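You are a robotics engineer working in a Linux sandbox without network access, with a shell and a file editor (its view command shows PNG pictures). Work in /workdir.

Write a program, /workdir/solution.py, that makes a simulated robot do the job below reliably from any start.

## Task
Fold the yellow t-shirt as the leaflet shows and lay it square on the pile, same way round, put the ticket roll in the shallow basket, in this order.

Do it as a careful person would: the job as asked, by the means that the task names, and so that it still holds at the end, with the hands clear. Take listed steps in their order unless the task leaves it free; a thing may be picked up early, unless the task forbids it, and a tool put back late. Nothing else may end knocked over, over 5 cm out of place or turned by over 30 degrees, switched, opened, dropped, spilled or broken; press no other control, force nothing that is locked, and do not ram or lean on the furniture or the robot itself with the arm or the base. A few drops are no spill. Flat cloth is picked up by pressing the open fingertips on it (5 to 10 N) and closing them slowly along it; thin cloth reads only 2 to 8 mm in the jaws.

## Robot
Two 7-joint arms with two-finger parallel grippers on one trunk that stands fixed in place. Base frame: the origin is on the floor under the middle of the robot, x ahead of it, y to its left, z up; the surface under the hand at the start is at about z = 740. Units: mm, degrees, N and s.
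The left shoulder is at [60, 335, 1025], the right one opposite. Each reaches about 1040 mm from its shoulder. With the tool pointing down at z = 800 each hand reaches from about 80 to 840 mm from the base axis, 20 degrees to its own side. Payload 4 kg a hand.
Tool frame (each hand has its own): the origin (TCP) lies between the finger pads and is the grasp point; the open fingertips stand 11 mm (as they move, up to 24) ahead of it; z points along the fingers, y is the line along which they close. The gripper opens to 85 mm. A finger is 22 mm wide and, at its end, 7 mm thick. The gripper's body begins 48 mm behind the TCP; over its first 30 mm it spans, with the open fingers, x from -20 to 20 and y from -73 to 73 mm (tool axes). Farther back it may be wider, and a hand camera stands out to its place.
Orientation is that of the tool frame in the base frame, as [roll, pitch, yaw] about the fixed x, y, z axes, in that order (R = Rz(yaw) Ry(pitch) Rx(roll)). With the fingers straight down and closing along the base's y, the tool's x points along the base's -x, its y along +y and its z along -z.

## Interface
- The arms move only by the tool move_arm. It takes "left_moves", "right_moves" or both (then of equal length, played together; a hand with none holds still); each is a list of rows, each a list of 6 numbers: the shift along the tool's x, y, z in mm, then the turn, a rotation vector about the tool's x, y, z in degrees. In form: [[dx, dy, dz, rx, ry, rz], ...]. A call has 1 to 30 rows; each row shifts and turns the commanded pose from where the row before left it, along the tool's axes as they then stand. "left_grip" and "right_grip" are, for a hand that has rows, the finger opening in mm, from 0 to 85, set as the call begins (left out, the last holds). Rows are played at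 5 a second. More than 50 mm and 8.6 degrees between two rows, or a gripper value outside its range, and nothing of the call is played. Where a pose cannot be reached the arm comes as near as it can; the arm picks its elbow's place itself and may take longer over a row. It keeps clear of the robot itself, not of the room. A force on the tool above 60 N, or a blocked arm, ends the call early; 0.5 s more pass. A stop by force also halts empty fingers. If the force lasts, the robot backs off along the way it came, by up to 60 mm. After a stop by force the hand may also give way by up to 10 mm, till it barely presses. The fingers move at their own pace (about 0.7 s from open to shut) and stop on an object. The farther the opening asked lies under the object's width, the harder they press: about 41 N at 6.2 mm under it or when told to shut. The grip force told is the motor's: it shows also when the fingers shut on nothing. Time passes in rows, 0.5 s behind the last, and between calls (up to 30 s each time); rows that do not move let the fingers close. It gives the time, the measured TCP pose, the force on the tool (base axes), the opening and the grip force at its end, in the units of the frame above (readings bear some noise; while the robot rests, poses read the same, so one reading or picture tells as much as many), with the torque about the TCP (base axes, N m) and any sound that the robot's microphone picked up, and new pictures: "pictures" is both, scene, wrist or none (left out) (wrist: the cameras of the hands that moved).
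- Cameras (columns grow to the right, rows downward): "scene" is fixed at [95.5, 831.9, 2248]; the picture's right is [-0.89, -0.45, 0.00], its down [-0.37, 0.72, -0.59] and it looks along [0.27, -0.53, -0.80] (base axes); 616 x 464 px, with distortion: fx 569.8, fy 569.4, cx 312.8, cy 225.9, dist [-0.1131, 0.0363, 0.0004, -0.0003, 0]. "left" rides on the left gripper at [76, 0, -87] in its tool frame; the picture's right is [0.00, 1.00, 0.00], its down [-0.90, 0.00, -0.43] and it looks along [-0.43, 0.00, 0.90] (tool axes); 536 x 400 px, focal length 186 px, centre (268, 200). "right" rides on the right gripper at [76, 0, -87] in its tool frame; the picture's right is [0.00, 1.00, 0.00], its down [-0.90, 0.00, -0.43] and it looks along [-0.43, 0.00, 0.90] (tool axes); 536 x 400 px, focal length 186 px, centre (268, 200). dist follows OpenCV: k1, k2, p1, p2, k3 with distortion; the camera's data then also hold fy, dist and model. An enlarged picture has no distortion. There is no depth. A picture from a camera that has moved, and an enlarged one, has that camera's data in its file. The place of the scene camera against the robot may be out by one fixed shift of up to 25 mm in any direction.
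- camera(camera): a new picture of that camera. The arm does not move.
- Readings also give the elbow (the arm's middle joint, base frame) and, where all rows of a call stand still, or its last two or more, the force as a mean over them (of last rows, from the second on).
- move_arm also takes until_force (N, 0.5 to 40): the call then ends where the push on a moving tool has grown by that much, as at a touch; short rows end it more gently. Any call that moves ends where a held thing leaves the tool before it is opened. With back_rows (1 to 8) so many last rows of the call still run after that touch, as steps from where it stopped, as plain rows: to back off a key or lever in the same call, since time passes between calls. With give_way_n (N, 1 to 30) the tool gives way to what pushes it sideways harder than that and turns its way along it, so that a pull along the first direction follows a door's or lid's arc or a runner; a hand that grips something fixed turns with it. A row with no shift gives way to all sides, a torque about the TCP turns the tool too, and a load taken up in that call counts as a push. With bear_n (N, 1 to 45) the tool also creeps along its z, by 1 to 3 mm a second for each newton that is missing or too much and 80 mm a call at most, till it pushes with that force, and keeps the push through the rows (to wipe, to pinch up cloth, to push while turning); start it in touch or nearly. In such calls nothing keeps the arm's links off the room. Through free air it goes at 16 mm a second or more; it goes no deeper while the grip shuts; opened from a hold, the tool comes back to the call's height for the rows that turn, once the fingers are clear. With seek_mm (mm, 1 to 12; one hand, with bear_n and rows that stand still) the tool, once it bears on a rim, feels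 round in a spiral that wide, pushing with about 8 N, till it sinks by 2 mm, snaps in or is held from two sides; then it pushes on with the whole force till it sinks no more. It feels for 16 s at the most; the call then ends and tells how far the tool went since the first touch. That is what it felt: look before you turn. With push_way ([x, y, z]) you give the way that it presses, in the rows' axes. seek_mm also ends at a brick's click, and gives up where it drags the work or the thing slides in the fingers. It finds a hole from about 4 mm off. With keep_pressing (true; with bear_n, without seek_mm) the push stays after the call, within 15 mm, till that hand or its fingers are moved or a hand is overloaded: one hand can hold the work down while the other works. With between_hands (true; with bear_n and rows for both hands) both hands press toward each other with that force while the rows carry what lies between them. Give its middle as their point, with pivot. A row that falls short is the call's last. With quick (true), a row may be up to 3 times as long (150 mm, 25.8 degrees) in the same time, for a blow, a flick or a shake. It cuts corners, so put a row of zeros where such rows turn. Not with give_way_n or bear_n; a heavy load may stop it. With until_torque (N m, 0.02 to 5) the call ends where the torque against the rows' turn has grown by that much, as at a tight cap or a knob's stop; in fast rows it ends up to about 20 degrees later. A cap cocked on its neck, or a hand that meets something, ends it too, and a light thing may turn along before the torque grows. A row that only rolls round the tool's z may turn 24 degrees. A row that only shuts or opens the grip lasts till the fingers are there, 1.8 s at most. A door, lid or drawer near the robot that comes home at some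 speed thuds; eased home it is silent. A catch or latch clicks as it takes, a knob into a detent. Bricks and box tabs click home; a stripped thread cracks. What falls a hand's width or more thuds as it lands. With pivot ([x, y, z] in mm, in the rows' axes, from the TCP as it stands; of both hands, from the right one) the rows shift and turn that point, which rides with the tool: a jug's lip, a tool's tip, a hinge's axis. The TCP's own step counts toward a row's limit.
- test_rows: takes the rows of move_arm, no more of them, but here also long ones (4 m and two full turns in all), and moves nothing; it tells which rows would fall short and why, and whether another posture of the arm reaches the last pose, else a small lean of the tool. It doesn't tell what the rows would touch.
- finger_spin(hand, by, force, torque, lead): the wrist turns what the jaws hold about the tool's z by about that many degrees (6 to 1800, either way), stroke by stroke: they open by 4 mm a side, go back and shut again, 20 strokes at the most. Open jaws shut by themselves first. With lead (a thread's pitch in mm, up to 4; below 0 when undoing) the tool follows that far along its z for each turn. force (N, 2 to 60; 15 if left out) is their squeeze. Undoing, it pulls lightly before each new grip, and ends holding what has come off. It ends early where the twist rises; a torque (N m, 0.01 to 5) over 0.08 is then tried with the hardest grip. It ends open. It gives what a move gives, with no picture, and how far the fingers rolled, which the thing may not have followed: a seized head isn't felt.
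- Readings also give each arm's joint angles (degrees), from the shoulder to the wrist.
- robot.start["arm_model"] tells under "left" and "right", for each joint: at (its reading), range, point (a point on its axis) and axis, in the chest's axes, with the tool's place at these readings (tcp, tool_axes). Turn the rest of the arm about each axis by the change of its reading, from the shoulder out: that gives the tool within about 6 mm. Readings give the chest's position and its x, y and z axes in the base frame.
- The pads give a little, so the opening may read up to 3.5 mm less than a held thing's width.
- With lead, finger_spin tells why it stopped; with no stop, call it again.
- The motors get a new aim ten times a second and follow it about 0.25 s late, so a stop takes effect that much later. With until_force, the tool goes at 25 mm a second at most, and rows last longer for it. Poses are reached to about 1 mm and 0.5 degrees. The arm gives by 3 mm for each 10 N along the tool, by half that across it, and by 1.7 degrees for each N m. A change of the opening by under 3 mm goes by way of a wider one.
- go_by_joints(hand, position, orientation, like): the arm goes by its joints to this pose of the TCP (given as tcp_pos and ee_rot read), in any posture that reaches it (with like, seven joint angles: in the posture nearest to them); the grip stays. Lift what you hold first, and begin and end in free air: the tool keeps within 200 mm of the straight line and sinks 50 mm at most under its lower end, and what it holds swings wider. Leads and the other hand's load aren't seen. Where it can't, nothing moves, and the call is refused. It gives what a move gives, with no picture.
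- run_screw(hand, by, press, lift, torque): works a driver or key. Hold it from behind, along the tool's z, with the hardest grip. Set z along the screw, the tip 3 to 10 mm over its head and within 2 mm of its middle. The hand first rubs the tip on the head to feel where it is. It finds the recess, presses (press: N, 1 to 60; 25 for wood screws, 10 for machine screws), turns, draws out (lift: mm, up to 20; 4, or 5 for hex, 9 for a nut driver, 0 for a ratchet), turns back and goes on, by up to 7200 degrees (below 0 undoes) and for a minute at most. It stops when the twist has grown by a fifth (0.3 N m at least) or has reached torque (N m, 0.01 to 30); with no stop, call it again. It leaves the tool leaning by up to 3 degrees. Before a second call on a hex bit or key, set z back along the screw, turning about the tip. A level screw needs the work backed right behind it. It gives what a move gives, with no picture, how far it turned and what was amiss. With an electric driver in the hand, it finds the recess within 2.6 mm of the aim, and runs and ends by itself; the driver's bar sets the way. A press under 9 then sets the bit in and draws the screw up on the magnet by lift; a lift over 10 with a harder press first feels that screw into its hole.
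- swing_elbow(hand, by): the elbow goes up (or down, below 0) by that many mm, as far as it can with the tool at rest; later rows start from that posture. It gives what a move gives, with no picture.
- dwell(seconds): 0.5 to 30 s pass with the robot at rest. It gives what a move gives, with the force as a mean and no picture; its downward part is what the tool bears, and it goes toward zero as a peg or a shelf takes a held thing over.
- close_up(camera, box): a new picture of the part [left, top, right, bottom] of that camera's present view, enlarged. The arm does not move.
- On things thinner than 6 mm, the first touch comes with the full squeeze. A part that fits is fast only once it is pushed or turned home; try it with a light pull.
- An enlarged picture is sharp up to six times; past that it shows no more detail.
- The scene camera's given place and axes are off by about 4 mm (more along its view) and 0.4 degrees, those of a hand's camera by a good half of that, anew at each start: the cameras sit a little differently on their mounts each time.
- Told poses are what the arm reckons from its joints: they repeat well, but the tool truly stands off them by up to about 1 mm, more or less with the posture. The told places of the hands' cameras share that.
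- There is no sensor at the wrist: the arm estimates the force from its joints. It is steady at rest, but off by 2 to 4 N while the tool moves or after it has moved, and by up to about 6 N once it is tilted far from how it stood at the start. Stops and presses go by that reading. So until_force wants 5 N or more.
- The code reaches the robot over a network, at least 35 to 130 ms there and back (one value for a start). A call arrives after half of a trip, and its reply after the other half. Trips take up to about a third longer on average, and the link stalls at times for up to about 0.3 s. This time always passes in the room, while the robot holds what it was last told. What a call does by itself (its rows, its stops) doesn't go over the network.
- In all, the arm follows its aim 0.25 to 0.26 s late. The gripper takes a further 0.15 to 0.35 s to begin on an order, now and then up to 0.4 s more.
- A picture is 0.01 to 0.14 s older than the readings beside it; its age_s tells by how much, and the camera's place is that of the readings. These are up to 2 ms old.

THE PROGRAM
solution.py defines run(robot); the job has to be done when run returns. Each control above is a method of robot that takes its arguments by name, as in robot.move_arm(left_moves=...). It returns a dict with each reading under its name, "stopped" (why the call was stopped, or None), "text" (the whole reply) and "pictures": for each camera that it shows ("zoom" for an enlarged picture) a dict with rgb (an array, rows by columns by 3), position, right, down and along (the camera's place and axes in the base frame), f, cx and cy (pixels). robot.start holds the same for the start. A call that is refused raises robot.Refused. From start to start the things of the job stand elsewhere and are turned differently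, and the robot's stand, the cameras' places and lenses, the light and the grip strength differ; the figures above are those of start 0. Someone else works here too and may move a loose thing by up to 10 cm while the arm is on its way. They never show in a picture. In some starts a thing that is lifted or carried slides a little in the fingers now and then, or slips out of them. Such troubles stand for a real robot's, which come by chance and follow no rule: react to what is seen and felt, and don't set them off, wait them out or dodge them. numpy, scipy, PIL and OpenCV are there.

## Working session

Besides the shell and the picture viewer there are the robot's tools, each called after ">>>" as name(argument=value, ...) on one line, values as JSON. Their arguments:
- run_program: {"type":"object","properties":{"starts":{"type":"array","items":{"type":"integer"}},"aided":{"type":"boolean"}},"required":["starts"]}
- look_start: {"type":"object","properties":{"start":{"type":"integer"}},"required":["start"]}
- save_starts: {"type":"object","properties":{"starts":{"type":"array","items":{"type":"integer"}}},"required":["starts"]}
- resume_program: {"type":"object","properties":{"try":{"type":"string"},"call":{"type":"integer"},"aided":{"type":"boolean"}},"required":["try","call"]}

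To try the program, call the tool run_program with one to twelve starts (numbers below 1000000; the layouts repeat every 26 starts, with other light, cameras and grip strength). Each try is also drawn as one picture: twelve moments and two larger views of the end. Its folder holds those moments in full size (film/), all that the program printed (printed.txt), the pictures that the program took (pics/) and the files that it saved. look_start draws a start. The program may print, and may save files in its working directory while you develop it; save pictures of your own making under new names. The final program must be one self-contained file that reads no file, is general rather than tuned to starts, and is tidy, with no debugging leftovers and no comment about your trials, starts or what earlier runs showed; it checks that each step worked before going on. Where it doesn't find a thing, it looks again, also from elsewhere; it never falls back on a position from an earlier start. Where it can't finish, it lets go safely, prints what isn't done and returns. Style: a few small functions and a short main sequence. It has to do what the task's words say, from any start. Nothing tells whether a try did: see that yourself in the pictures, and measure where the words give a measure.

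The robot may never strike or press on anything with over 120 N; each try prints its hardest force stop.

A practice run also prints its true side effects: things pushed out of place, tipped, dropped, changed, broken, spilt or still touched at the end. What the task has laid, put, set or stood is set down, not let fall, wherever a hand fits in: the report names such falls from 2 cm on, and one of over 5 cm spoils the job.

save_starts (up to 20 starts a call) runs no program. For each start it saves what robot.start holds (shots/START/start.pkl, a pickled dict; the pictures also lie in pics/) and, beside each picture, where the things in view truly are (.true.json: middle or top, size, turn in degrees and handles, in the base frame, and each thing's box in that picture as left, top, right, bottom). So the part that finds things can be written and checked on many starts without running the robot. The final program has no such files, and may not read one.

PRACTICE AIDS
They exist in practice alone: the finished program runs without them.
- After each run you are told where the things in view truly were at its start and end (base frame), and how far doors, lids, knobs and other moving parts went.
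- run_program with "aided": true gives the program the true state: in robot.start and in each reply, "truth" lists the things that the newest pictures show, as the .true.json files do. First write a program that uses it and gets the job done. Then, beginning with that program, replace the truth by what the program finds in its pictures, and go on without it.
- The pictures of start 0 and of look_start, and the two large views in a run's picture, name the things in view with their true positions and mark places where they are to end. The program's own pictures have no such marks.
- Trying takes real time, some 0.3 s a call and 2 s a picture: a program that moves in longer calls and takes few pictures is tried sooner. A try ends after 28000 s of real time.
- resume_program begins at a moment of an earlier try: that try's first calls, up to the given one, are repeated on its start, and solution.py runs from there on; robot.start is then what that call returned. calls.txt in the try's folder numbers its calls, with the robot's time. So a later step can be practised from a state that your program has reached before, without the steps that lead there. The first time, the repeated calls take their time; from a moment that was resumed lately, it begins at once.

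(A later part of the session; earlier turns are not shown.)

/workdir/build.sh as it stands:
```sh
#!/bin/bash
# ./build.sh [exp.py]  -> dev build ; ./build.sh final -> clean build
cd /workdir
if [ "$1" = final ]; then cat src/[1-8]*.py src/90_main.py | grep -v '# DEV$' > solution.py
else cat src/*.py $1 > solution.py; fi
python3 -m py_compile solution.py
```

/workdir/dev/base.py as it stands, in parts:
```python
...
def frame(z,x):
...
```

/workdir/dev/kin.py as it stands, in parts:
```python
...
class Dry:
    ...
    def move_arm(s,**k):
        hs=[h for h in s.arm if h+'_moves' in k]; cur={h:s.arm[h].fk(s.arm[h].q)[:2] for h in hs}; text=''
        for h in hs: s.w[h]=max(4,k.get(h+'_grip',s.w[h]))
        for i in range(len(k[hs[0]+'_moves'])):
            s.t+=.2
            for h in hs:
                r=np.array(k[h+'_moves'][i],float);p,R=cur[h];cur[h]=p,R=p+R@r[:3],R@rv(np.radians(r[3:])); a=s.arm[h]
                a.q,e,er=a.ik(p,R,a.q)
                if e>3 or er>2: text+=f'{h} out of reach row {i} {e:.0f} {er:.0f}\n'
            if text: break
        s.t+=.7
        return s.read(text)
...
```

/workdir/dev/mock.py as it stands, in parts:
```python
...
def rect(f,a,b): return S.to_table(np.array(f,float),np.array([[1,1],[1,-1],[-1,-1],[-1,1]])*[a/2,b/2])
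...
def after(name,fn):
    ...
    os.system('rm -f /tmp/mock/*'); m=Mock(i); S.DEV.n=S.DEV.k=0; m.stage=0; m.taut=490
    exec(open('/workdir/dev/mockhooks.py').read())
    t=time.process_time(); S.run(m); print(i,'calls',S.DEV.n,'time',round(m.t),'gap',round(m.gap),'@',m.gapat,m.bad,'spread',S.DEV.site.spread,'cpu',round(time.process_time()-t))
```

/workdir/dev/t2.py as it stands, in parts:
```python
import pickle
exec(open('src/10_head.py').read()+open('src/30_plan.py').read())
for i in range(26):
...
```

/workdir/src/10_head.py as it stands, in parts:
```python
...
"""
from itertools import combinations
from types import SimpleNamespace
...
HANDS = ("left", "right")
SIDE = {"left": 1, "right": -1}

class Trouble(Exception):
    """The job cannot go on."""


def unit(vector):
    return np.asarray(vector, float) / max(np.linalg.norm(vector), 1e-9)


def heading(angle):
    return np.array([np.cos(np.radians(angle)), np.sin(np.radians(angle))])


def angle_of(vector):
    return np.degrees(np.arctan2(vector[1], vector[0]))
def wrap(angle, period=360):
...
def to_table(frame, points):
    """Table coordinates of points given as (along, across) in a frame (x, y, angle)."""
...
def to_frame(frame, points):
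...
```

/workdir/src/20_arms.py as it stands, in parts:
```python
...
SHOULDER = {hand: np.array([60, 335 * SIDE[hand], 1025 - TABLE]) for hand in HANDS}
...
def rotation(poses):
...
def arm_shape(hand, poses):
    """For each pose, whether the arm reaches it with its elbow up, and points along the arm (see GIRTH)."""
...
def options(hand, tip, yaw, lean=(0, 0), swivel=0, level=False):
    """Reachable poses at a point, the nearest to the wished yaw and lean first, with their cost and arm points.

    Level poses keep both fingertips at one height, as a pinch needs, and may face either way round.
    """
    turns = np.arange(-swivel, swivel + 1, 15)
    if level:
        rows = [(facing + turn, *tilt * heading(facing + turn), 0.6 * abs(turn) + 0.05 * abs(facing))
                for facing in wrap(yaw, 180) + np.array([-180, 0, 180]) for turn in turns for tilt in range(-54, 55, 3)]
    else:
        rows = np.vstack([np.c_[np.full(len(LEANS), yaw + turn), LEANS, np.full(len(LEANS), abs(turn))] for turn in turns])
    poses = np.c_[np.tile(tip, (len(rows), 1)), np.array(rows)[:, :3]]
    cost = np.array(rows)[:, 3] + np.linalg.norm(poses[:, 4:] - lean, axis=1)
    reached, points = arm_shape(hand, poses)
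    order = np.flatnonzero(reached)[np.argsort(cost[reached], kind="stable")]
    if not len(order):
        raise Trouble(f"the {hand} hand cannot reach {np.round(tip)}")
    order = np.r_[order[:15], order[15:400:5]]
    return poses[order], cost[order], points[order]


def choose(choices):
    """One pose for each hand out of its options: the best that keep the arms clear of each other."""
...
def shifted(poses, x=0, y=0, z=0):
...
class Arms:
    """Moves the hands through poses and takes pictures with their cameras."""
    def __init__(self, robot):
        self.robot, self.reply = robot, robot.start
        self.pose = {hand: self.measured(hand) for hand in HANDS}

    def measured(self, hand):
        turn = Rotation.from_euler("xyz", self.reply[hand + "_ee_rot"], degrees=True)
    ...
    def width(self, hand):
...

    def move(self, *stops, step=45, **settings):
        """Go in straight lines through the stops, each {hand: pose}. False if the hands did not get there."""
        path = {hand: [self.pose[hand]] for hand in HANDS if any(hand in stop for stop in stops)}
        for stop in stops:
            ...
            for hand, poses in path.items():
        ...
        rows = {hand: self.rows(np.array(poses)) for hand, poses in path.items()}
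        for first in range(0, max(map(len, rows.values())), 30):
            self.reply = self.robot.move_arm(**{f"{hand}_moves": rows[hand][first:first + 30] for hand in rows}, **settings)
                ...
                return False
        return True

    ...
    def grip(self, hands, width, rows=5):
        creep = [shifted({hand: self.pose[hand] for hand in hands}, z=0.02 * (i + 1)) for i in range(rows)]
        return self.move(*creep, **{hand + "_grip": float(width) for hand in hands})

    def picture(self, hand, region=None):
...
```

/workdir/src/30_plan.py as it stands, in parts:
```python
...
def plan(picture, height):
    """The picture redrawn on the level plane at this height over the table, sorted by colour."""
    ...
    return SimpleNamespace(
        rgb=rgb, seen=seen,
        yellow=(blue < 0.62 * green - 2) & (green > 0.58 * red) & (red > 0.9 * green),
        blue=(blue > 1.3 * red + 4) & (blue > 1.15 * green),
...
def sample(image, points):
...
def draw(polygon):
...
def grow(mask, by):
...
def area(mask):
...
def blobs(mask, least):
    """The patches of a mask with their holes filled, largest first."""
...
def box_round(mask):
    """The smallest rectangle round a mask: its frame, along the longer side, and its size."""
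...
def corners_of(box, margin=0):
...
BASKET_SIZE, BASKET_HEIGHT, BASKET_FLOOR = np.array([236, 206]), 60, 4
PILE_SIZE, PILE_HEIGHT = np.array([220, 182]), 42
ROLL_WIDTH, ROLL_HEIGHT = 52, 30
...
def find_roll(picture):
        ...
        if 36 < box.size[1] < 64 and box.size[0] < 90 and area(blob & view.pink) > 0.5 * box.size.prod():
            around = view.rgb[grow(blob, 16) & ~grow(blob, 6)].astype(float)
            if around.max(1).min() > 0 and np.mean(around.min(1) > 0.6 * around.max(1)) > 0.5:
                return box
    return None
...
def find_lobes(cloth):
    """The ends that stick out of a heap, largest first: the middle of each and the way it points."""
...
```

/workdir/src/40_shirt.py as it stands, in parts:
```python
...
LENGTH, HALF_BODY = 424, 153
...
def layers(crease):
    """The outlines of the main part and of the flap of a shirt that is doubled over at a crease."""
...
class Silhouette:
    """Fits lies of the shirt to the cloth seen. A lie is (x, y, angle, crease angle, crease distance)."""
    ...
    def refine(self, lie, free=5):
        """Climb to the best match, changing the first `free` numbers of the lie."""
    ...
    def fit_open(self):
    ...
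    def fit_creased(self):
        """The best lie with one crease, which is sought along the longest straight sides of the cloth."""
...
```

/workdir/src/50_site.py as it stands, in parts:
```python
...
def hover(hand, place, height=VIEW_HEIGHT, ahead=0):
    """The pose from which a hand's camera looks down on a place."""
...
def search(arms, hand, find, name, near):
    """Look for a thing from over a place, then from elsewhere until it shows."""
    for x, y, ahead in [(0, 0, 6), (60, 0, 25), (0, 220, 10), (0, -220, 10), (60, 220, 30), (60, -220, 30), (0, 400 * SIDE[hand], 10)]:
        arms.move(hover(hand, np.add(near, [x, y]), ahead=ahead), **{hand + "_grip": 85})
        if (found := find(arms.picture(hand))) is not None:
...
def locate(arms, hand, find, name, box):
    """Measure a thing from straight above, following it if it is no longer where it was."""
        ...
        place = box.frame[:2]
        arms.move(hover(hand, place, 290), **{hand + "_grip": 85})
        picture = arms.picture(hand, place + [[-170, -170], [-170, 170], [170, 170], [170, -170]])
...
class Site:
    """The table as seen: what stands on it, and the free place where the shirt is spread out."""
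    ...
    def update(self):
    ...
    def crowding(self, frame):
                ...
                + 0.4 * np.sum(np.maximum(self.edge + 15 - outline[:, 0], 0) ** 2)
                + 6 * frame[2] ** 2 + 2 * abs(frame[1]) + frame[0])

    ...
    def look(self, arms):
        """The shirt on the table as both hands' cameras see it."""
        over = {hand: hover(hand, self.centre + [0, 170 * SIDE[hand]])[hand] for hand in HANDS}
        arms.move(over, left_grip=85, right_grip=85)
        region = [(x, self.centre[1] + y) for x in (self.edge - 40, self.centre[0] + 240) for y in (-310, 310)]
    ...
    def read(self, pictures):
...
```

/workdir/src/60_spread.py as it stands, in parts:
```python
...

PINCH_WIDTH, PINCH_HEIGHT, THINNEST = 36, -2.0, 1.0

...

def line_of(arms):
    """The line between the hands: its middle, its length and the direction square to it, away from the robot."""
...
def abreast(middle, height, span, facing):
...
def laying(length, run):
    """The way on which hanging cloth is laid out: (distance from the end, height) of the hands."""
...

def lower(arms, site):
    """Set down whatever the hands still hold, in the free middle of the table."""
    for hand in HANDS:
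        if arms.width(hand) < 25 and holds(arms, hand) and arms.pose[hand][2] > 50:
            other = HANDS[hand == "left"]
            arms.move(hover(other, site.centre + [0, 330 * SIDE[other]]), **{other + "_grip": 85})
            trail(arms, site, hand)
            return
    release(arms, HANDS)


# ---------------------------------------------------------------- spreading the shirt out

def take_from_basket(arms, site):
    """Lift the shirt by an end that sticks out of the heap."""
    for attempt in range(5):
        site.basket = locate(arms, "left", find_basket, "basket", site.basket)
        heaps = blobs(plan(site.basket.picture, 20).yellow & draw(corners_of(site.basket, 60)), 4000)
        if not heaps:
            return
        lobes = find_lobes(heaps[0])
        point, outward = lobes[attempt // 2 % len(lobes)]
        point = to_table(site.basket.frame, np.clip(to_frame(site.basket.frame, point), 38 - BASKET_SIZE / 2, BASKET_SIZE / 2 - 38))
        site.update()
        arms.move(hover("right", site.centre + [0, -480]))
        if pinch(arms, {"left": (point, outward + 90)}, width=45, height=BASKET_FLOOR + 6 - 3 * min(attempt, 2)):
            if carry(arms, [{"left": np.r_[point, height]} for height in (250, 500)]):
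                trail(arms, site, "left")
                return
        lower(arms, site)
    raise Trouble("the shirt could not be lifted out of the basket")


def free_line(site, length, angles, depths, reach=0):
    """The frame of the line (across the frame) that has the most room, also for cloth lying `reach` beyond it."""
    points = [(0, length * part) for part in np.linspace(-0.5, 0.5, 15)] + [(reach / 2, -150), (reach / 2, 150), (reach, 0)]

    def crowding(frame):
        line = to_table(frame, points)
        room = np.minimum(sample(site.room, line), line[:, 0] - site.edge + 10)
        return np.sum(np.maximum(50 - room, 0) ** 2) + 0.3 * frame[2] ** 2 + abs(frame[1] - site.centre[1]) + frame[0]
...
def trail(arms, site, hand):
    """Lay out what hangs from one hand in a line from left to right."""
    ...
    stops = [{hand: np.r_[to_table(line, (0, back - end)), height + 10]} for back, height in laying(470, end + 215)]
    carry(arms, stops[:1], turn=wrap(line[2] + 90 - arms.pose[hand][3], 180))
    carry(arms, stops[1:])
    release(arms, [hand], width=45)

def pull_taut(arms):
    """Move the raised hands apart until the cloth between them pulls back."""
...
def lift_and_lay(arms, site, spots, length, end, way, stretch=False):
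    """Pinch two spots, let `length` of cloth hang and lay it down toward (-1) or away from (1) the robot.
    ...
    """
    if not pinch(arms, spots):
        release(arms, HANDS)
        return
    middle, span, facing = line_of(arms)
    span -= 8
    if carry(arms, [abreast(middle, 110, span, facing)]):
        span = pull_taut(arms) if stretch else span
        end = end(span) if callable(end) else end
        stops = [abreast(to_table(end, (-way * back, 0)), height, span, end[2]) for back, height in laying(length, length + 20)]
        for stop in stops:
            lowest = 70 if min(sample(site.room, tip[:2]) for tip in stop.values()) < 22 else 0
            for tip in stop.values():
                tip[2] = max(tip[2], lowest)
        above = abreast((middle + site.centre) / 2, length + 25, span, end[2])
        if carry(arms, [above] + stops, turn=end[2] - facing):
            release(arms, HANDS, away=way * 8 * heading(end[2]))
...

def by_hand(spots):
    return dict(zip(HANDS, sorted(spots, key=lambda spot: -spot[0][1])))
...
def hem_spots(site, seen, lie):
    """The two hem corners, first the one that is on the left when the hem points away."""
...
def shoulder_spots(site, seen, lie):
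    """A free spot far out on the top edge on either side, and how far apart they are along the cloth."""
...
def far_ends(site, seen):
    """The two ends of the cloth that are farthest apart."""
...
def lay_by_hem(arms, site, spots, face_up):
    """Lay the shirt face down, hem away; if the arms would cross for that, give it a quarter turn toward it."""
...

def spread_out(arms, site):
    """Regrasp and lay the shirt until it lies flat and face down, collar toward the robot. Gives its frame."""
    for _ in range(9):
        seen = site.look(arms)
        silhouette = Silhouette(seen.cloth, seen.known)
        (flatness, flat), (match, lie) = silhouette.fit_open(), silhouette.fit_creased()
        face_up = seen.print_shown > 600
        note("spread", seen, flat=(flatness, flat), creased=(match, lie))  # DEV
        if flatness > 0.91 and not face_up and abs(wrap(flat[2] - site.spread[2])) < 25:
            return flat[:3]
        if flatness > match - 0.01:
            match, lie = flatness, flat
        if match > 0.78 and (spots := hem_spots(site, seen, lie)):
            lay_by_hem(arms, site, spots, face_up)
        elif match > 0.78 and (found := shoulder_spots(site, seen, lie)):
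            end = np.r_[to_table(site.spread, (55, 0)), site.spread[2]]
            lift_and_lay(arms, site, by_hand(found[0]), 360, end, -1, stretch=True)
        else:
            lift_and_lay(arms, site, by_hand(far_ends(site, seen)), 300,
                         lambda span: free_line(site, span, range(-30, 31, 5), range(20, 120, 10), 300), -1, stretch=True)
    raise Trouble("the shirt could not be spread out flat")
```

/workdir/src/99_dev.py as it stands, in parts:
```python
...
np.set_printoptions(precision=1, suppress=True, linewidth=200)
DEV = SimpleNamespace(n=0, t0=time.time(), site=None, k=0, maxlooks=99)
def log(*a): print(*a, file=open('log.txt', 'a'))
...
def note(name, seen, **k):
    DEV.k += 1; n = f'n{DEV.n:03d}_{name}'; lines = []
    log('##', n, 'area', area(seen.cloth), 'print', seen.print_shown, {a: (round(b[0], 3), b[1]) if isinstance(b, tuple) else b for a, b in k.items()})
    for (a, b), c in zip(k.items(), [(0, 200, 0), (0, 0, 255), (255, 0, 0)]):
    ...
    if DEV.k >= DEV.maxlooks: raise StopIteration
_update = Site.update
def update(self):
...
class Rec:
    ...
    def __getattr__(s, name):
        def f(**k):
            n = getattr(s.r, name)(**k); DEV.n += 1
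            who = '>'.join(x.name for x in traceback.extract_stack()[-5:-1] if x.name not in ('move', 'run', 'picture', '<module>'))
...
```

```bash
cd /workdir && python3 - <<'E'
import re
def sub(f,a,b,n=1):
    s=open(f).read(); assert a in s,(f,a); open(f,'w').write(s.replace(a,b) if n==0 else s.replace(a,b,n))
sub('src/10_head.py','''class Trouble(Exception):
    """The job cannot go on."""
''','''class Trouble(Exception):
    """The job cannot go on."""


class Mishap(Trouble):
    """A step went wrong; the shirt has to be spread out again."""


class OutOfReach(Mishap):
    def __init__(self, hand):
        super().__init__(f"a place is out of the {hand} hand's reach")
        self.hand = hand
''')
sub('src/20_arms.py','raise Trouble(f"the {hand} hand cannot reach {np.round(tip)}")','raise OutOfReach(hand)')
sub('src/20_arms.py','''    def move(self, *stops''','''    def push(self, hand):
        return self.reply[hand + "_ft_force"][2]

    def move(self, *stops''')
sub('src/20_arms.py','''        creep = [shifted({hand: self.pose[hand] for hand in hands}, z=0.02 * (i + 1)) for i in range(rows)]
        return self.move(*creep, **{hand + "_grip": float(width) for hand in hands})
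''','''        """Set the opening; a tilted hand rises as it opens, so that its lower finger does not dig in."""
        rise = {hand: 0.1 + max(width - self.width(hand), 0) / 2 * abs(rotation(self.pose[hand]).as_matrix()[2, 1]) for hand in hands}
        creep = [{hand: self.pose[hand] + [0, 0, rise[hand] * (i + 1) / rows, 0, 0, 0] for hand in hands} for i in range(rows)]
        return self.move(*creep, **{hand + "_grip": float(width) for hand in hands})
''')
sub('src/50_site.py',''', ahead=ahead), **{hand + "_grip": 85})''',''', ahead=ahead))''')
sub('src/50_site.py','''hover(hand, place, 290), **{hand + "_grip": 85})''','''hover(hand, place, 290))''')
sub('src/50_site.py','''+ 6 * frame[2] ** 2 + 2 * abs(frame[1]) + frame[0])''','''+ 6 * frame[2] ** 2 + 2 * abs(frame[1]) + max(abs(frame[1]) - 180, 0) ** 2 + frame[0])''')
s=open('src/60_spread.py').read()
a=s.index('PINCH_WIDTH, PINCH_HEIGHT'); b=s.index('def line_of')
s=s[:a]+'''PINCH_WIDTH, PINCH_HEIGHT, PINCH_FORCE, THINNEST = 36, -2.0, 9.0, 1.0
LAYER, GIVE_PER_NEWTON = 2.0, 0.3


def press(arms, poses, width, lowest):
    """Set the open fingertips down at the poses and adjust their height until they press lightly."""
    arms.move(shifted(poses, z=110), shifted(poses, z=22), **{hand + "_grip": width for hand in poses})
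    free = {hand: arms.push(hand) for hand in poses}
    arms.move(shifted(poses, z=6), poses)
    for _ in range(5):
        rise = {hand: max(GIVE_PER_NEWTON * (arms.push(hand) - free[hand] - PINCH_FORCE), lowest - arms.pose[hand][2]) for hand in poses}
        if all(-1.2 < change < 2 for change in rise.values()):
            break
        arms.move({hand: arms.pose[hand] + [0, 0, rise[hand], 0, 0, 0] for hand in poses})


def pinch(arms, spots, width=PINCH_WIDTH, layers=2, floor=0, swivel=30, lean=(0, 0)):
    """Pinch lying cloth at {hand: (point, direction in which the fingers close)}."""
    height = floor + PINCH_HEIGHT + LAYER * (layers - 2)
    poses = choose({hand: options(hand, [*point, height], closing + 90, lean, swivel, level=True)
                    for hand, (point, closing) in spots.items()})
    for pose in poses.values():
        pose[2] += 9 * np.sin(np.radians(np.hypot(*pose[4:])))
    press(arms, poses, width, floor + PINCH_HEIGHT - 2)
    arms.grip(spots, 0)
    if not all(holds(arms, hand) for hand in spots):
        raise Mishap("the fingers did not get hold of the cloth")


def holds(arms, hand):
    return THINNEST < arms.width(hand) < PINCH_WIDTH - 6


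def release(arms, hands, away=(0, 0), width=PINCH_WIDTH):
    arms.grip(hands, width, rows=3)
    poses = {hand: arms.pose[hand] for hand in hands}
    arms.move(shifted(poses, *away, 12), shifted(poses, *away, 100))


def carrying(arms, stop, turn=0, ahead=0):
    """Poses for a stop {hand: (x, y, z)}, moved as a whole if a hand does not reach it."""
    for _ in range(25):
        try:
            return choose({hand: options(hand, tip, np.clip(arms.pose[hand][3] + turn, -150, 150), (ahead, -8 * SIDE[hand]), 30)
                           for hand, tip in stop.items()})
        except OutOfReach as error:
            out = (stop[error.hand] - SHOULDER[error.hand]) * [1, 1, 0]
            stop = {hand: tip + 12 * unit(out) * np.sign(500 - np.linalg.norm(out)) for hand, tip in stop.items()}
    raise Mishap("the cloth cannot be carried there")


def carry(arms, *poses, step=45):
    if not (arms.move(*poses, step=step) and all(holds(arms, hand) for hand in poses[0])):
        raise Mishap("the cloth slipped or the hands were stopped")


'''+s[b:]
a=s.index('def lower('); b=s.index('def free_line')
s=s[:a]+'''def lower(arms, site):
    """Set down whatever cloth the hands still hold, in the free middle of the table."""
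    for hand, other in (HANDS, HANDS[::-1]):
        if holds(arms, hand) and arms.pose[hand][2] > 90:
            arms.grip([other], 85)
            arms.move(hover(other, site.centre + [0, 480 * SIDE[other]]))
            with suppress(Mishap):
                carry(arms, carrying(arms, {hand: np.r_[arms.pose[hand][:2], 500]}))
                trail(arms, site, hand)
            return
    if low := [hand for hand in HANDS if arms.pose[hand][2] <= 90]:
        release(arms, low)


# ---------------------------------------------------------------- spreading the shirt out

def take_from_basket(arms, site):
    """Lift the shirt by an end that sticks out of the heap, until the basket is empty."""
    for attempt in range(6):
        site.basket = locate(arms, "left", find_basket, "basket", site.basket)
        site.update()
        heaps = blobs(plan(site.basket.picture, 20).yellow & draw(corners_of(site.basket)), 3000)
        if not heaps:
            return
        lobes = find_lobes(heaps[0])
        point, outward = lobes[attempt // 2 % len(lobes)]
        point = to_table(site.basket.frame, np.clip(to_frame(site.basket.frame, point), 38 - BASKET_SIZE / 2, BASKET_SIZE / 2 - 38))
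        try:
            fetch(arms, site, "left", point, outward + 90, width=45, layers=5, floor=BASKET_FLOOR)
        except Mishap:
            lower(arms, site)
    raise Trouble("the shirt could not be lifted out of the basket")


def fetch(arms, site, hand, point, closing, **how):
    """Lift the shirt by one point and lay it in the free middle of the table."""
    other = HANDS[hand == "left"]
    arms.move(hover(other, site.centre + [0, 480 * SIDE[other]]))
    pinch(arms, {hand: (point, closing)}, **how)
    carry(arms, *[carrying(arms, {hand: np.r_[point, height]}) for height in (250, 500)])
    trail(arms, site, hand)


'''+s[b:]
s=s.replace('''    carry(arms, stops[:1], turn=wrap(line[2] + 90 - arms.pose[hand][3], 180))
    carry(arms, stops[1:])
''','''    carry(arms, *[carrying(arms, stop, turn=wrap(line[2] + 90 - arms.pose[hand][3], 180)) for stop in stops])
''')
a=s.index('    if not pinch(arms, spots):'); b=s.index('def by_hand')
s=s[:a]+'''    pinch(arms, spots)
    middle, span, facing = line_of(arms)
    carry(arms, carrying(arms, abreast(middle, 110, span - 8, facing)))
    span = pull_taut(arms) if stretch else span - 8
    end = end(span) if callable(end) else end
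    stops = [abreast(to_table(end, (-way * back, 0)), height, span, end[2]) for back, height in laying(length, length + 20)]
    for stop in stops:
        for tip in stop.values():
            tip[2] = max(tip[2], 70 * (sample(site.room, tip[:2]) < 22))
    above = abreast((middle + site.centre) / 2, length + 25, span, end[2])
    carry(arms, *[carrying(arms, stop, turn=end[2] - facing) for stop in [above] + stops])
    release(arms, HANDS, away=way * 8 * heading(end[2]))


'''+s[b:]
open('src/60_spread.py','w').write(s)
sub('src/10_head.py','from itertools','from contextlib import suppress\nfrom itertools')
E
grep -n "def lay_by_hem" -A45 src/60_spread.py | head -5; sed -n 1,80p dev/base.py; cat runs/009_start53/log.txt | cut -c1-220 | tail -40
```

```text
217:def lay_by_hem(arms, site, spots, face_up):
218-    """Lay the shirt face down, hem away; if the arms would cross for that, give it a quarter turn toward it."""
219-    left, right = spots[::-1] if face_up else spots
220-    facing = wrap(angle_of(left[0] - right[0]) - 90)
221-    if abs(facing) < 112:
import numpy as np, cv2, time, pickle
from scipy.spatial.transform import Rotation as Rot
TABLE=740.
def unit(v):
    v=np.asarray(v,float); return v/np.linalg.norm(v)
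def frame(z,x):
    z=unit(z); x=np.asarray(x,float); x=unit(x-z*(x@z)); return np.column_stack([x,np.cross(z,x),z])
def down(yaw=180.):
    a=np.radians(yaw); return frame([0,0,-1],[np.cos(a),np.sin(a),0])
class Bot:
    def __init__(s,robot):
        s.r=robot; s.now=robot.start; s.t0=time.time(); s.n=0
    def pose(s,h):
        return np.array(s.now[h+'_tcp_pos'],float),Rot.from_euler('xyz',s.now[h+'_ee_rot'],degrees=True).as_matrix()
    def call(s,**k):
        s.now=s.r.move_arm(**k); s.log(); return s.now
    def log(s):
        n=s.now
        print(f"[{time.time()-s.t0:.0f}s real {n['clock']}]",*[f"{h[0]} {np.round(n[h+'_tcp_pos']).astype(int)} q{np.round(n[h+'_joint angles']).astype(int).tolist()} F{n[h+'_ft_force'][2]} w{n[h+'_grip_width']}" for h in('left','right')],n['stopped'] or '',[l[:150] for l in n['text'].split('\n') if 'reach' in l or 'sound' in l] or '',file=open('log.txt','a'))
    def go(s,left=None,right=None,step=45.,turn=8.,hold=0,**k):
        ways={h:(w if isinstance(w,list) else [w]) for h,w in(('left',left),('right',right)) if w is not None}
        cur={h:s.pose(h) for h in ways}; rows={h:[] for h in ways}
        for i in range(max(map(len,ways.values()))):
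            seg={}
            for h,w in ways.items():
                p,R=w[min(i,len(w)-1)]; p=np.asarray(p,float); R=cur[h][1] if R is None else R
                seg[h]=(p-cur[h][0],Rot.from_matrix(cur[h][1].T@R).as_rotvec(degrees=True),p,R)
            n=max(1,*[int(np.ceil(max(np.linalg.norm(d)/step,np.linalg.norm(r)/turn))) for d,r,_,_ in seg.values()])
            for h,(d,r,p,R1) in seg.items():
                R=cur[h][1]; dR=Rot.from_rotvec(r/n,degrees=True).as_matrix()
                for _ in range(n):
                    rows[h].append([*map(float,R.T@d/n),*map(float,r/n)]); R=R@dR
                cur[h]=(p,R1)
        for h in rows: rows[h]+=[[0]*6]*hold
        N=len(next(iter(rows.values())))
        for i in range(0,N,30):
            s.call(**{h+'_moves':r[i:i+30] for h,r in rows.items()},**k)
            if s.now['stopped']: break
        return s.now
    def by(s,left=None,right=None,**k):
        return s.go(**{h:(s.pose(h)[0]+d,None) for h,d in(('left',left),('right',right)) if d is not None},**k)
    def grip(s,left=None,right=None,n=1,**k):
        for h,w in(('left',left),('right',right)):
            if w is not None: k[h+'_moves']=[[0]*6]*n; k[h+'_grip']=w
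        return s.call(**k)
    def joints(s,h,p,R,**k):
        s.now=s.r.go_by_joints(hand=h,position=[float(x) for x in p],orientation=[float(x) for x in Rot.from_matrix(R).as_euler('xyz',degrees=True)],**k); s.log()
    def pic(s,c,box=None):
        r=s.r.camera(camera=c) if box is None else s.r.close_up(camera=c,box=box)
        for t in r.get('truth',[]):
            if t['name']=='yellow t-shirt': s.T=t; print('   truth',t['own_corners'],t['neck'],t['lies_open'],file=open('log.txt','a'))
        return r['pictures'][c if box is None else 'zoom']
SH=dict(left=np.array([60,335,1025.]),right=np.array([60,-335,1025.]))
def lean(h,p,yaw,least=0):
    d=np.asarray(p,float)-SH[h]; r=np.hypot(*d[:2])
    for t in np.radians(np.arange(least,80,1.)):
        w=np.array([r-310*np.sin(t),d[2]+310*np.cos(t)]); L=np.hypot(*w)
        if L<695 and np.arctan2(w[1],w[0])-np.arccos((L*L+314**2-421**2)/(2*L*314))+np.pi/2-t<np.radians(104): break
    return np.asarray(p,float),Rot.from_rotvec(np.array([d[1],-d[0],0])/r*t).as_matrix()@down(yaw)
def proj(p,P):
    d=P-p['position']; z=d@p['along']; x=d@p['right']/z; y=d@p['down']/z
    if 'dist' in p:
        k1,k2,p1,p2,k3=p['dist']; r=x*x+y*y; g=1+k1*r+k2*r*r+k3*r**3
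        x,y=x*g+2*p1*x*y+p2*(r+2*x*x),y*g+p1*(r+2*y*y)+2*p2*x*y
    return np.where(z>0,p['f']*x+p['cx'],-1).astype('f4'),(p.get('fy',p['f'])*y+p['cy']).astype('f4')
def top(p,name,z=745,yc=30):
    X,Y=np.meshgrid(np.arange(760,220,-1.),np.arange(yc+360,yc-360,-1.),indexing='ij')
    im=cv2.remap(p['rgb'],*proj(p,np.stack([X,Y,X*0+z],-1)),2)[:,:,::-1].copy()
    for x in range(300,800,100):
        for y in range(-800,800,100):
            c=(int(yc+360-y),760-x); cv2.drawMarker(im,c,(255,0,0),0,7)
            if x==300: cv2.putText(im,str(y),(c[0]-15,535),0,.45,(0,255,0))
        cv2.putText(im,str(x),(0,765-x),0,.45,(0,255,0))
    cv2.imwrite(name+'.png',im)
def save(n,p): cv2.imwrite(n+'.png', p['rgb'][:,:,::-1])
[8s real 80.2] l [414 154 764] q[6, 42, -29, 116, 38, 31, -61] F5.7 w40.1 r [ 448 -107  764] q[21, 42, -13, 106, 15, 33, -43] F7.9 w40.1  
[69s real 85.8] l [414 152 766] q[6, 42, -29, 115, 37, 32, -61] F8.4 w3.2 r [ 449 -105  766] q[21, 42, -13, 106, 15, 33, -43] F10.2 w4.0  
   truth [[427.0, -117.0, 741.0], [418.0, 152.0, 753.0], [651.0, 250.0, 745.0], [633.0, -156.0, 741.0]] [566.0, 81.0, 746.0] 0.57
   truth [[427.0, -117.0, 741.0], [418.0, 152.0, 753.0], [651.0, 250.0, 745.0], [633.0, -156.0, 741.0]] [566.0, 81.0, 746.0] 0.57
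[140s real 92.6] l [612 168 800] q[-1, 54, -33, 78, 32, 56, -38] F0.6 w3.2 r [596 -97 801] q[15, 52, -15, 75, 14, 54, -33] F0.2 w4.0  
[153s real 93.6] l [660 168 768] q[1, 62, -32, 63, 32, 62, -33] F1.3 w3.2 r [645 -97 768] q[16, 61, -14, 61, 14, 61, -30] F4.6 w4.0  
[178s real 96.0] l [659 169 768] q[1, 62, -32, 64, 32, 62, -33] F0.4 w40.1 r [646 -96 769] q[16, 60, -14, 61, 14, 61, -30] F1.1 w40.1  
[190s real 99.5] l [ 450  398 1000] q[-42, 20, -43, 97, 15, 69, -5] F-0.3 w40.1 r [ 439   35 1115] q[36, 32, -16, 52, 9, 97, -49] F-1.4 w40.1  
   truth [[622.0, -107.0, 748.0], [665.0, 168.0, 764.0], [391.0, 264.0, 753.0], [377.0, -124.0, 759.0]] [306.0, 48.0, 742.0] 0.83
   truth [[622.0, -107.0, 748.0], [665.0, 168.0, 764.0], [391.0, 264.0, 753.0], [377.0, -124.0, 759.0]] [306.0, 48.0, 742.0] 0.83
[202s real 103.8] l [ 379 -126  766] q[37, 56, -34, 82, 36, 53, -81] F6.4 w40.9 r [615 -96 766] q[16, 57, -13, 70, 13, 54, -31] F5.3 w40.1  
[266s real 109.3] l [ 379 -126  768] q[37, 56, -34, 82, 36, 52, -81] F7.7 w4.4 r [616 -95 768] q[16, 57, -13, 70, 13, 54, -31] F5.6 w3.2  
   truth [[624.0, -95.0, 745.0], [652.0, 166.0, 761.0], [392.0, 264.0, 753.0], [374.0, -128.0, 755.0]] [309.0, 43.0, 742.0] 0.81
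   truth [[624.0, -95.0, 745.0], [652.0, 166.0, 761.0], [392.0, 264.0, 753.0], [374.0, -128.0, 755.0]] [309.0, 43.0, 742.0] 0.81
[339s real 115.6] l [ 400 -185  768] q[42, 63, -33, 64, 33, 63, -76] F1.9 w3.6 r [ 644 -117  768] q[14, 59, -13, 64, 13, 58, -28] F5.0 w3.2  
[364s real 117.8] l [ 400 -184  767] q[42, 63, -33, 64, 33, 62, -76] F1.5 w39.5 r [ 643 -116  767] q[14, 60, -13, 63, 13, 59, -28] F-0.2 w40.1  
[381s real 124.0] l [ 450  400 1000] q[-45, 21, -48, 97, 17, 69, -6] F-0.4 w39.5 r [ 439   34 1119] q[36, 32, -17, 52, 9, 98, -50] F0.8 w40.1  
   truth [[648.0, -122.0, 757.0], [618.0, 106.0, 748.0], [463.0, 216.0, 747.0], [400.0, -189.0, 759.0]] [363.0, -21.0, 742.0] 0.69
   truth [[648.0, -122.0, 757.0], [618.0, 106.0, 748.0], [463.0, 216.0, 747.0], [400.0, -189.0, 759.0]] [363.0, -21.0, 742.0] 0.69
```

```bash
cd /workdir && cat > dev/ed.py <<'E'
def sub(f,a,b,n=1):
    f='/workdir/src/'+f if '/' not in f else f
    s=open(f).read(); assert a in s,(f,a); open(f,'w').write(s.replace(a,b) if n==0 else s.replace(a,b,n))
def cut(f,a,b,new):
    f='/workdir/src/'+f if '/' not in f else f
    s=open(f).read(); i=s.index(a); j=s.index(b,i+1) if b else len(s); open(f,'w').write(s[:i]+new+s[j:])
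E
cat > src/70_fold.py <<'E'
# ---------------------------------------------------------------- folding

FOLDED = np.array([218, 180])
TURNING_LOSS = 18


def fold_over(arms, spots, crease, layers, ahead=0):
    """Carry the spots in an arc to their mirror images in a crease, a frame that points into the flap."""
    pinch(arms, spots, layers=layers, lean=(8, 0))
    stops = []
    for angle in range(30, 181, 30):
        stop = {}
        for hand, (point, _) in spots.items():
            radius, along = to_frame(crease, point)
            out, up = radius * heading(angle) * [1, 0.75] + np.array([TURNING_LOSS, 2 * LAYER * layers]) * angle / 180
            stop[hand] = np.r_[to_table(crease, (out, along)), up + 4]
        stops.append(carrying(arms, stop, ahead=ahead * angle / 180))
    carry(arms, *stops, step=32)
    release(arms, HANDS, away=-8 * heading(crease[2]))


def fold_side(arms, frame, side, distance):
    """Fold a sleeve and side over onto the back; the hand of that side takes the hem, the other one the sleeve."""
    near, far = HANDS[::-side]
    spots = {near: (to_table(frame, (128, side * 206)), frame[2]),
             far: (to_table(frame, (LENGTH - 26, side * (HALF_BODY - 9))), frame[2])}
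    fold_over(arms, spots, np.r_[to_table(frame, (0, side * distance)), frame[2] + side * 90], 2)


def inspect(arms, site, frame, size):
    """The box round the folded cloth, pointing as the frame does, if it is square and of about this size."""
    seen = site.look(arms)
    box = box_round(seen.cloth)
    box.frame[2] = frame[2] + wrap(box.frame[2] - frame[2], 180)
    hidden = max(site.edge - frame[0], 0)
    note("box", seen, box=box, fill=area(seen.cloth) / box.size.prod())  # DEV
    if np.any(abs(box.size + [hidden, 0] - size) > 40) or area(seen.cloth) < 0.8 * box.size.prod():
        raise Mishap("a fold did not come out square")
    return box


def fold_sides(arms, site, frame):
    """Fold both sides in and give the box round the strip that is left."""
    fold_side(arms, frame, 1, FOLDED[1] / 2)
    seen = site.look(arms)
    match, lie = Silhouette(seen.cloth, seen.known).refine(np.r_[frame, 90, FOLDED[1] / 2])
    note("side", seen, fit=(match, lie))  # DEV
    if match < 0.88 or abs(lie[3] - 90) > 7 or abs(lie[4] - FOLDED[1] / 2) > 22:
        raise Mishap("the first side did not fold over")
    fold_side(arms, lie[:3], -1, (1.5 * FOLDED[1] - lie[4]) / 2)
    return inspect(arms, site, lie[:3], [LENGTH, FOLDED[1]])


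def far_corners(box, inset):
    return {hand: to_table(box.frame, (box.size / 2 - inset) * [1, SIDE[hand]]) for hand in HANDS}


def fold_hem(arms, site, strip):
    """Fold the hem up to the collar and give the box round the folded shirt."""
    facing = strip.frame[2]
    crease = np.r_[to_table(strip.frame, (strip.size[0] / 2 - LENGTH + FOLDED[0] - 4, 0)), facing]
    fold_over(arms, {hand: (point, facing + 90) for hand, point in far_corners(strip, [12, 22]).items()}, crease, 4, ahead=30)
    return inspect(arms, site, crease, FOLDED)


def lay_on_pile(arms, site, folded):
    """Lift the shirt by its fold and lay it on the pile collar first, which turns it over."""
    facing = folded.frame[2]
    if DEV.turn == 0:
        pinch(arms, {hand: (point, facing + 90) for hand, point in far_corners(folded, [12, 22]).items()}, layers=8, lean=(-20, 0))
    else:
        pinch(arms, {hand: (point, facing) for hand, point in far_corners(folded, [18, 18]).items()}, layers=8)
    middle, span, _ = line_of(arms)
    pile = site.pile.frame
    turned = wrap(pile[2] - 180)
    high = FOLDED[0] + PILE_HEIGHT + 15
    lift = [abreast(middle - back * heading(facing), height, span, facing) for back, height in [(50, 90), (110, high)]]
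    lay = [abreast(to_table(pile, (FOLDED[0] / 2 - 12 - back, 0)), height, span, turned)
           for back, height in [(215, high), (170, 200), (70, PILE_HEIGHT + 55), (0, PILE_HEIGHT + 16)]]
    carry(arms, *[carrying(arms, stop) for stop in lift],
          *[carrying(arms, stop, turn=turned - facing, ahead=30) for stop in lay], step=32)
    release(arms, HANDS, away=10 * heading(pile[2]))
    arms.move({**hover("left", site.centre + [0, 170]), **hover("right", pile, 290)}, left_grip=85, right_grip=85)
    picture = arms.picture("right", pile[:2] + [[-170, -170], [-170, 170], [170, 170], [170, -170]])
    note_pile(picture, site)  # DEV


def fold_and_stack(arms, site):
    for _ in range(14):
        try:
            if (frame := spread_out(arms, site)) is not None:
                lay_on_pile(arms, site, fold_hem(arms, site, fold_sides(arms, site, frame)))
                return
        except Mishap as mishap:
            log("!! MISHAP", mishap)  # DEV
            lower(arms, site)
    raise Trouble("the shirt did not come out neatly folded")


E
cat > src/80_roll.py <<'E'
# ---------------------------------------------------------------- the ticket roll

def reaching(hand, point, height, lean, swing=0):
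    """A pose that leans away from the hand's shoulder, with the fingertips level and their pads round the point."""
    yaw = angle_of(point - SHOULDER[hand][:2]) + swing
    return np.r_[point + 16 * np.sin(np.radians(lean)) * heading(yaw), height, yaw, lean * heading(yaw)]


def move_roll(arms, site, hand, roll):
    """Carry the roll to the middle of the basket and set it down there."""
    basket = site.basket.frame[:2]
    lean = next((lean for lean in range(24, 60, 3) if arm_shape(hand, np.array(
        [reaching(hand, point, height, lean) for point in (roll, basket) for height in (10, 120)]))[0].all()), 60)
    grasp = {hand: reaching(hand, roll, 12, lean)}
    back = -40 * heading(grasp[hand][3])
    arms.move(shifted(grasp, *back, 120), shifted(grasp, z=28), **{hand + "_grip": 80})
    if arms.move(grasp, step=5, until_force=8):
        arms.grip([hand], ROLL_WIDTH - 8)
    arms.move(shifted({hand: arms.pose[hand]}, z=30), shifted(grasp, *(2 * back), 120))
    if abs(arms.width(hand) - ROLL_WIDTH) < 6:
        place = {hand: reaching(hand, basket, 12 + BASKET_FLOOR, lean)}
        between = {hand: reaching(hand, np.array([min(site.centre[0], basket[0]), (roll[1] + basket[1]) / 2]), 150, lean)}
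        if arms.move(between, shifted(place, z=100), shifted(place, z=10)):
            arms.move(shifted(place, z=-5), step=3, until_force=6)
    arms.grip([hand], 80)
    arms.move(shifted({hand: arms.pose[hand]}, z=90))


def put_roll_away(arms, site):
    """Put the roll in the basket, looking afresh each time, until it is seen lying there."""
    for _ in range(5):
        site.roll = site.roll or search(arms, "right", find_roll, "ticket roll", site.pile.frame[:2] + [150, 0])
        hand = min(HANDS, key=lambda hand: max(np.linalg.norm(thing.frame[:2] - SHOULDER[hand][:2]) for thing in (site.roll, site.basket)))
        other = HANDS[hand == "left"]
        arms.move(hover(other, (400, 620 * SIDE[other])), left_grip=85, right_grip=85)
        site.basket = locate(arms, hand, find_basket, "basket", site.basket)
        if (inside := find_roll(site.basket.picture)) and np.all(abs(to_frame(site.basket.frame, inside.frame[:2])) < BASKET_SIZE / 2):
            return
        site.roll = locate(arms, hand, find_roll, "ticket roll", site.roll)
        log("## roll", site.roll.frame, site.roll.size)  # DEV
        move_roll(arms, site, hand, site.roll.frame[:2])
    raise Trouble("the ticket roll could not be put in the basket")


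# ---------------------------------------------------------------- the job

E
cat > src/90_main.py <<'E'
def run(robot):
    arms = Arms(robot)
    undone = ["the shirt is not folded on the pile", "the ticket roll is not in the basket"]
    try:
        site = Site(arms)
        take_from_basket(arms, site)
        fold_and_stack(arms, site)
        undone.pop(0)
        put_roll_away(arms, site)
    except (Trouble, robot.Refused) as trouble:
        log(traceback.format_exc())  # DEV
        print(f"Not done: {' and '.join(undone)} ({trouble}).")
E
python3 - <<'E'
import sys; sys.path.insert(0,'dev')
from ed import *
cut('60_spread.py','def spread_out',None,'''def spread_out(arms, site):
    """Give the shirt's frame if it lies flat and face down, collar toward the robot; else bring it a step nearer to that."""
    seen = site.look(arms)
    silhouette = Silhouette(seen.cloth, seen.known)
    (flatness, flat), (match, lie) = silhouette.fit_open(), silhouette.fit_creased()
    face_up = seen.print_shown > 600
    note("spread", seen, flat=(flatness, flat), creased=(match, lie))  # DEV
    if flatness > 0.91 and not face_up and abs(wrap(flat[2] - site.spread[2])) < 25:
        return flat[:3]
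    if flatness > match - 0.01:
        match, lie = flatness, flat
    if match > 0.78 and (spots := hem_spots(site, seen, lie)):
        lay_by_hem(arms, site, spots, face_up)
    elif match > 0.78 and (found := shoulder_spots(site, seen, lie)):
        end = np.r_[to_table(site.spread, (55, 0)), site.spread[2]]
        lift_and_lay(arms, site, by_hand(found[0]), 360, end, -1, stretch=True)
    else:
        lift_and_lay(arms, site, by_hand(far_ends(site, seen)), 300,
                     lambda span: free_line(site, span, range(-30, 31, 5), range(20, 120, 10), 300), -1, stretch=True)
    return None


''')
sub('60_spread.py','return THINNEST < arms.width(hand) < PINCH_WIDTH - 6','return arms.opening[hand] == 0 and arms.width(hand) > THINNEST')
sub('20_arms.py','''        self.pose = {hand: self.measured(hand) for hand in HANDS}
''','''        self.pose = {hand: self.measured(hand) for hand in HANDS}
        self.opening = {hand: self.width(hand) for hand in HANDS}
''')
sub('20_arms.py','def move(self, *stops, step=45, **settings):','def move(self, *stops, step=45, opening=None, **settings):')
sub('20_arms.py','''        for first in range(0''','''        if opening is not None:
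            self.opening.update({hand: opening for hand in path})
            settings.update({hand + "_grip": float(opening) for hand in path})
        for first in range(0''')
sub('20_arms.py','**{hand + "_grip": float(width) for hand in hands}','opening=width')
sub('50_site.py','left_grip=85, right_grip=85','opening=85')
sub('60_spread.py','**{hand + "_grip": width for hand in poses}','opening=width')
sub('70_fold.py','left_grip=85, right_grip=85','opening=85')
sub('80_roll.py','left_grip=85, right_grip=85','opening=85')
sub('30_plan.py','''            around = view.rgb[grow(blob, 16) & ~grow(blob, 6)].astype(float)
            if around.max(1).min() > 0 and np.mean(around.min(1) > 0.6 * around.max(1)) > 0.5:
''','''            around = grow(blob, 16) & ~grow(blob, 6)
            if view.seen[around].all() and np.mean((view.grey | view.blue)[around]) > 0.5:
''')
sub('30_plan.py','''        rgb=rgb, seen=seen,
''','''        rgb=rgb, seen=seen, grey=rgb.min(2) > 0.6 * rgb.max(2),
''')
sub('99_dev.py','k=0, maxlooks=99)','k=0, maxlooks=99, turn=0, limit=2100)')
sub('99_dev.py','''            n = getattr(s.r''','''            if time.time() - DEV.t0 > DEV.limit: raise StopIteration
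            n = getattr(s.r''')
sub('99_dev.py','_update = Site.update','''def note_pile(picture, site):
    v = plan(picture, PILE_HEIGHT + 8)
    note('pile', SimpleNamespace(cloth=blobs(v.yellow, 500)[0], views=[v], pictures=[picture], print_shown=area(v.pink)), pile=site.pile)
_update = Site.update''')
sub('99_dev.py',"if isinstance(b, tuple) else b for a, b","if isinstance(b, tuple) else (b.frame, b.size) if hasattr(b, 'frame') else b for a, b")
open('dev/mockhooks.py','a').write('''
def h_side(arms,frame,side,d):
    m.frame=frame; m.shirt=S.to_table(frame,S.layers((90,90))) if side==1 else [rect(np.r_[S.to_table(frame,(212,0)),frame[2]],424,180)]
def h_fold(arms,spots,crease,layers,**k):
    if layers==4: m.shirt=[rect(np.r_[S.to_table(crease,(-105,0)),crease[2]],218,180)]
def h_pile(*a): m.shirt=[]
def h_roll(arms,site,*a): m.roll=site.basket.frame[:2]
after('fold_side',h_side); after('fold_over',h_fold); after('lay_on_pile',h_pile); after('move_roll',h_roll); S.DEV.turn=int(os.environ.get('T',0))
''')
sub('dev/kin.py',"s.w[h]=max(4,k.get(h+'_grip',s.w[h]))","s.w[h]=max(4,k.get(h+'_grip',s.w[h])); s.w[h]=50 if s.w[h]==44 else s.w[h]")
E
./build.sh && (python3 dev/mock.py 0 1 5 6 8 9 12 15 17 18 19 21 2>&1 | cut -c1-420| tail -40)
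```

```text
Not done: the shirt is not folded on the pile and the ticket roll is not in the basket (the shirt did not come out neatly folded).
0 calls 206 time 336 gap 18 @ 55 [] spread [ 208.  -144.8   -8. ] cpu 36
1 calls 130 time 209 gap -14 @ 79 [] spread [292.    5.3   4. ] cpu 19
Not done: the shirt is not folded on the pile and the ticket roll is not in the basket (the shirt did not come out neatly folded).
5 calls 281 time 450 gap -82 @ 88 ['right out of reach row 0 9 2@67', 'right out of reach row 0 29 7@115', 'right out of reach row 0 25 6@117', 'right out of reach row 0 16 5@131', 'right out of reach row 0 5 1@133', 'right out of reach row 0 16 5@147', 'right out of reach row 0 5 1@149', 'right out of reach row 0 16 5@163', 'right out of reach row 0 5 1@165', 'right out of reach row 0 16 5@179', 'right out of reach 
6 calls 132 time 214 gap 27 @ 85 [] spread [392.  -14.8   8. ] cpu 18
8 calls 116 time 188 gap 16 @ 65 [] spread [280.  -87.8   0. ] cpu 14
9 calls 133 time 215 gap 17 @ 69 [] spread [ 286.  -191.8  -12. ] cpu 17
12 calls 138 time 222 gap 37 @ 115 [] spread [ 400. -190.    0.] cpu 22
Not done: the shirt is not folded on the pile and the ticket roll is not in the basket (the shirt did not come out neatly folded).
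15 calls 287 time 446 gap -89 @ 105 ['left out of reach row 0 13 3@94', 'left out of reach row 0 16 3@95'] spread [188.  229.6  -4. ] cpu 42
Not done: the shirt is not folded on the pile and the ticket roll is not in the basket (the shirt did not come out neatly folded).
17 calls 273 time 430 gap -5 @ 57 [] spread [268. -95.   0.] cpu 39
18 calls 119 time 194 gap 35 @ 79 [] spread [ 280.  -180.1    0. ] cpu 15
19 calls 118 time 184 gap -11 @ 67 ['left out of reach row 0 8 1@113'] spread [286.    7.9  16. ] cpu 17
Not done: the shirt is not folded on the pile and the ticket roll is not in the basket (the shirt did not come out neatly folded).
21 calls 206 time 337 gap -1 @ 65 [] spread [238.  25.   0.] cpu 38
```

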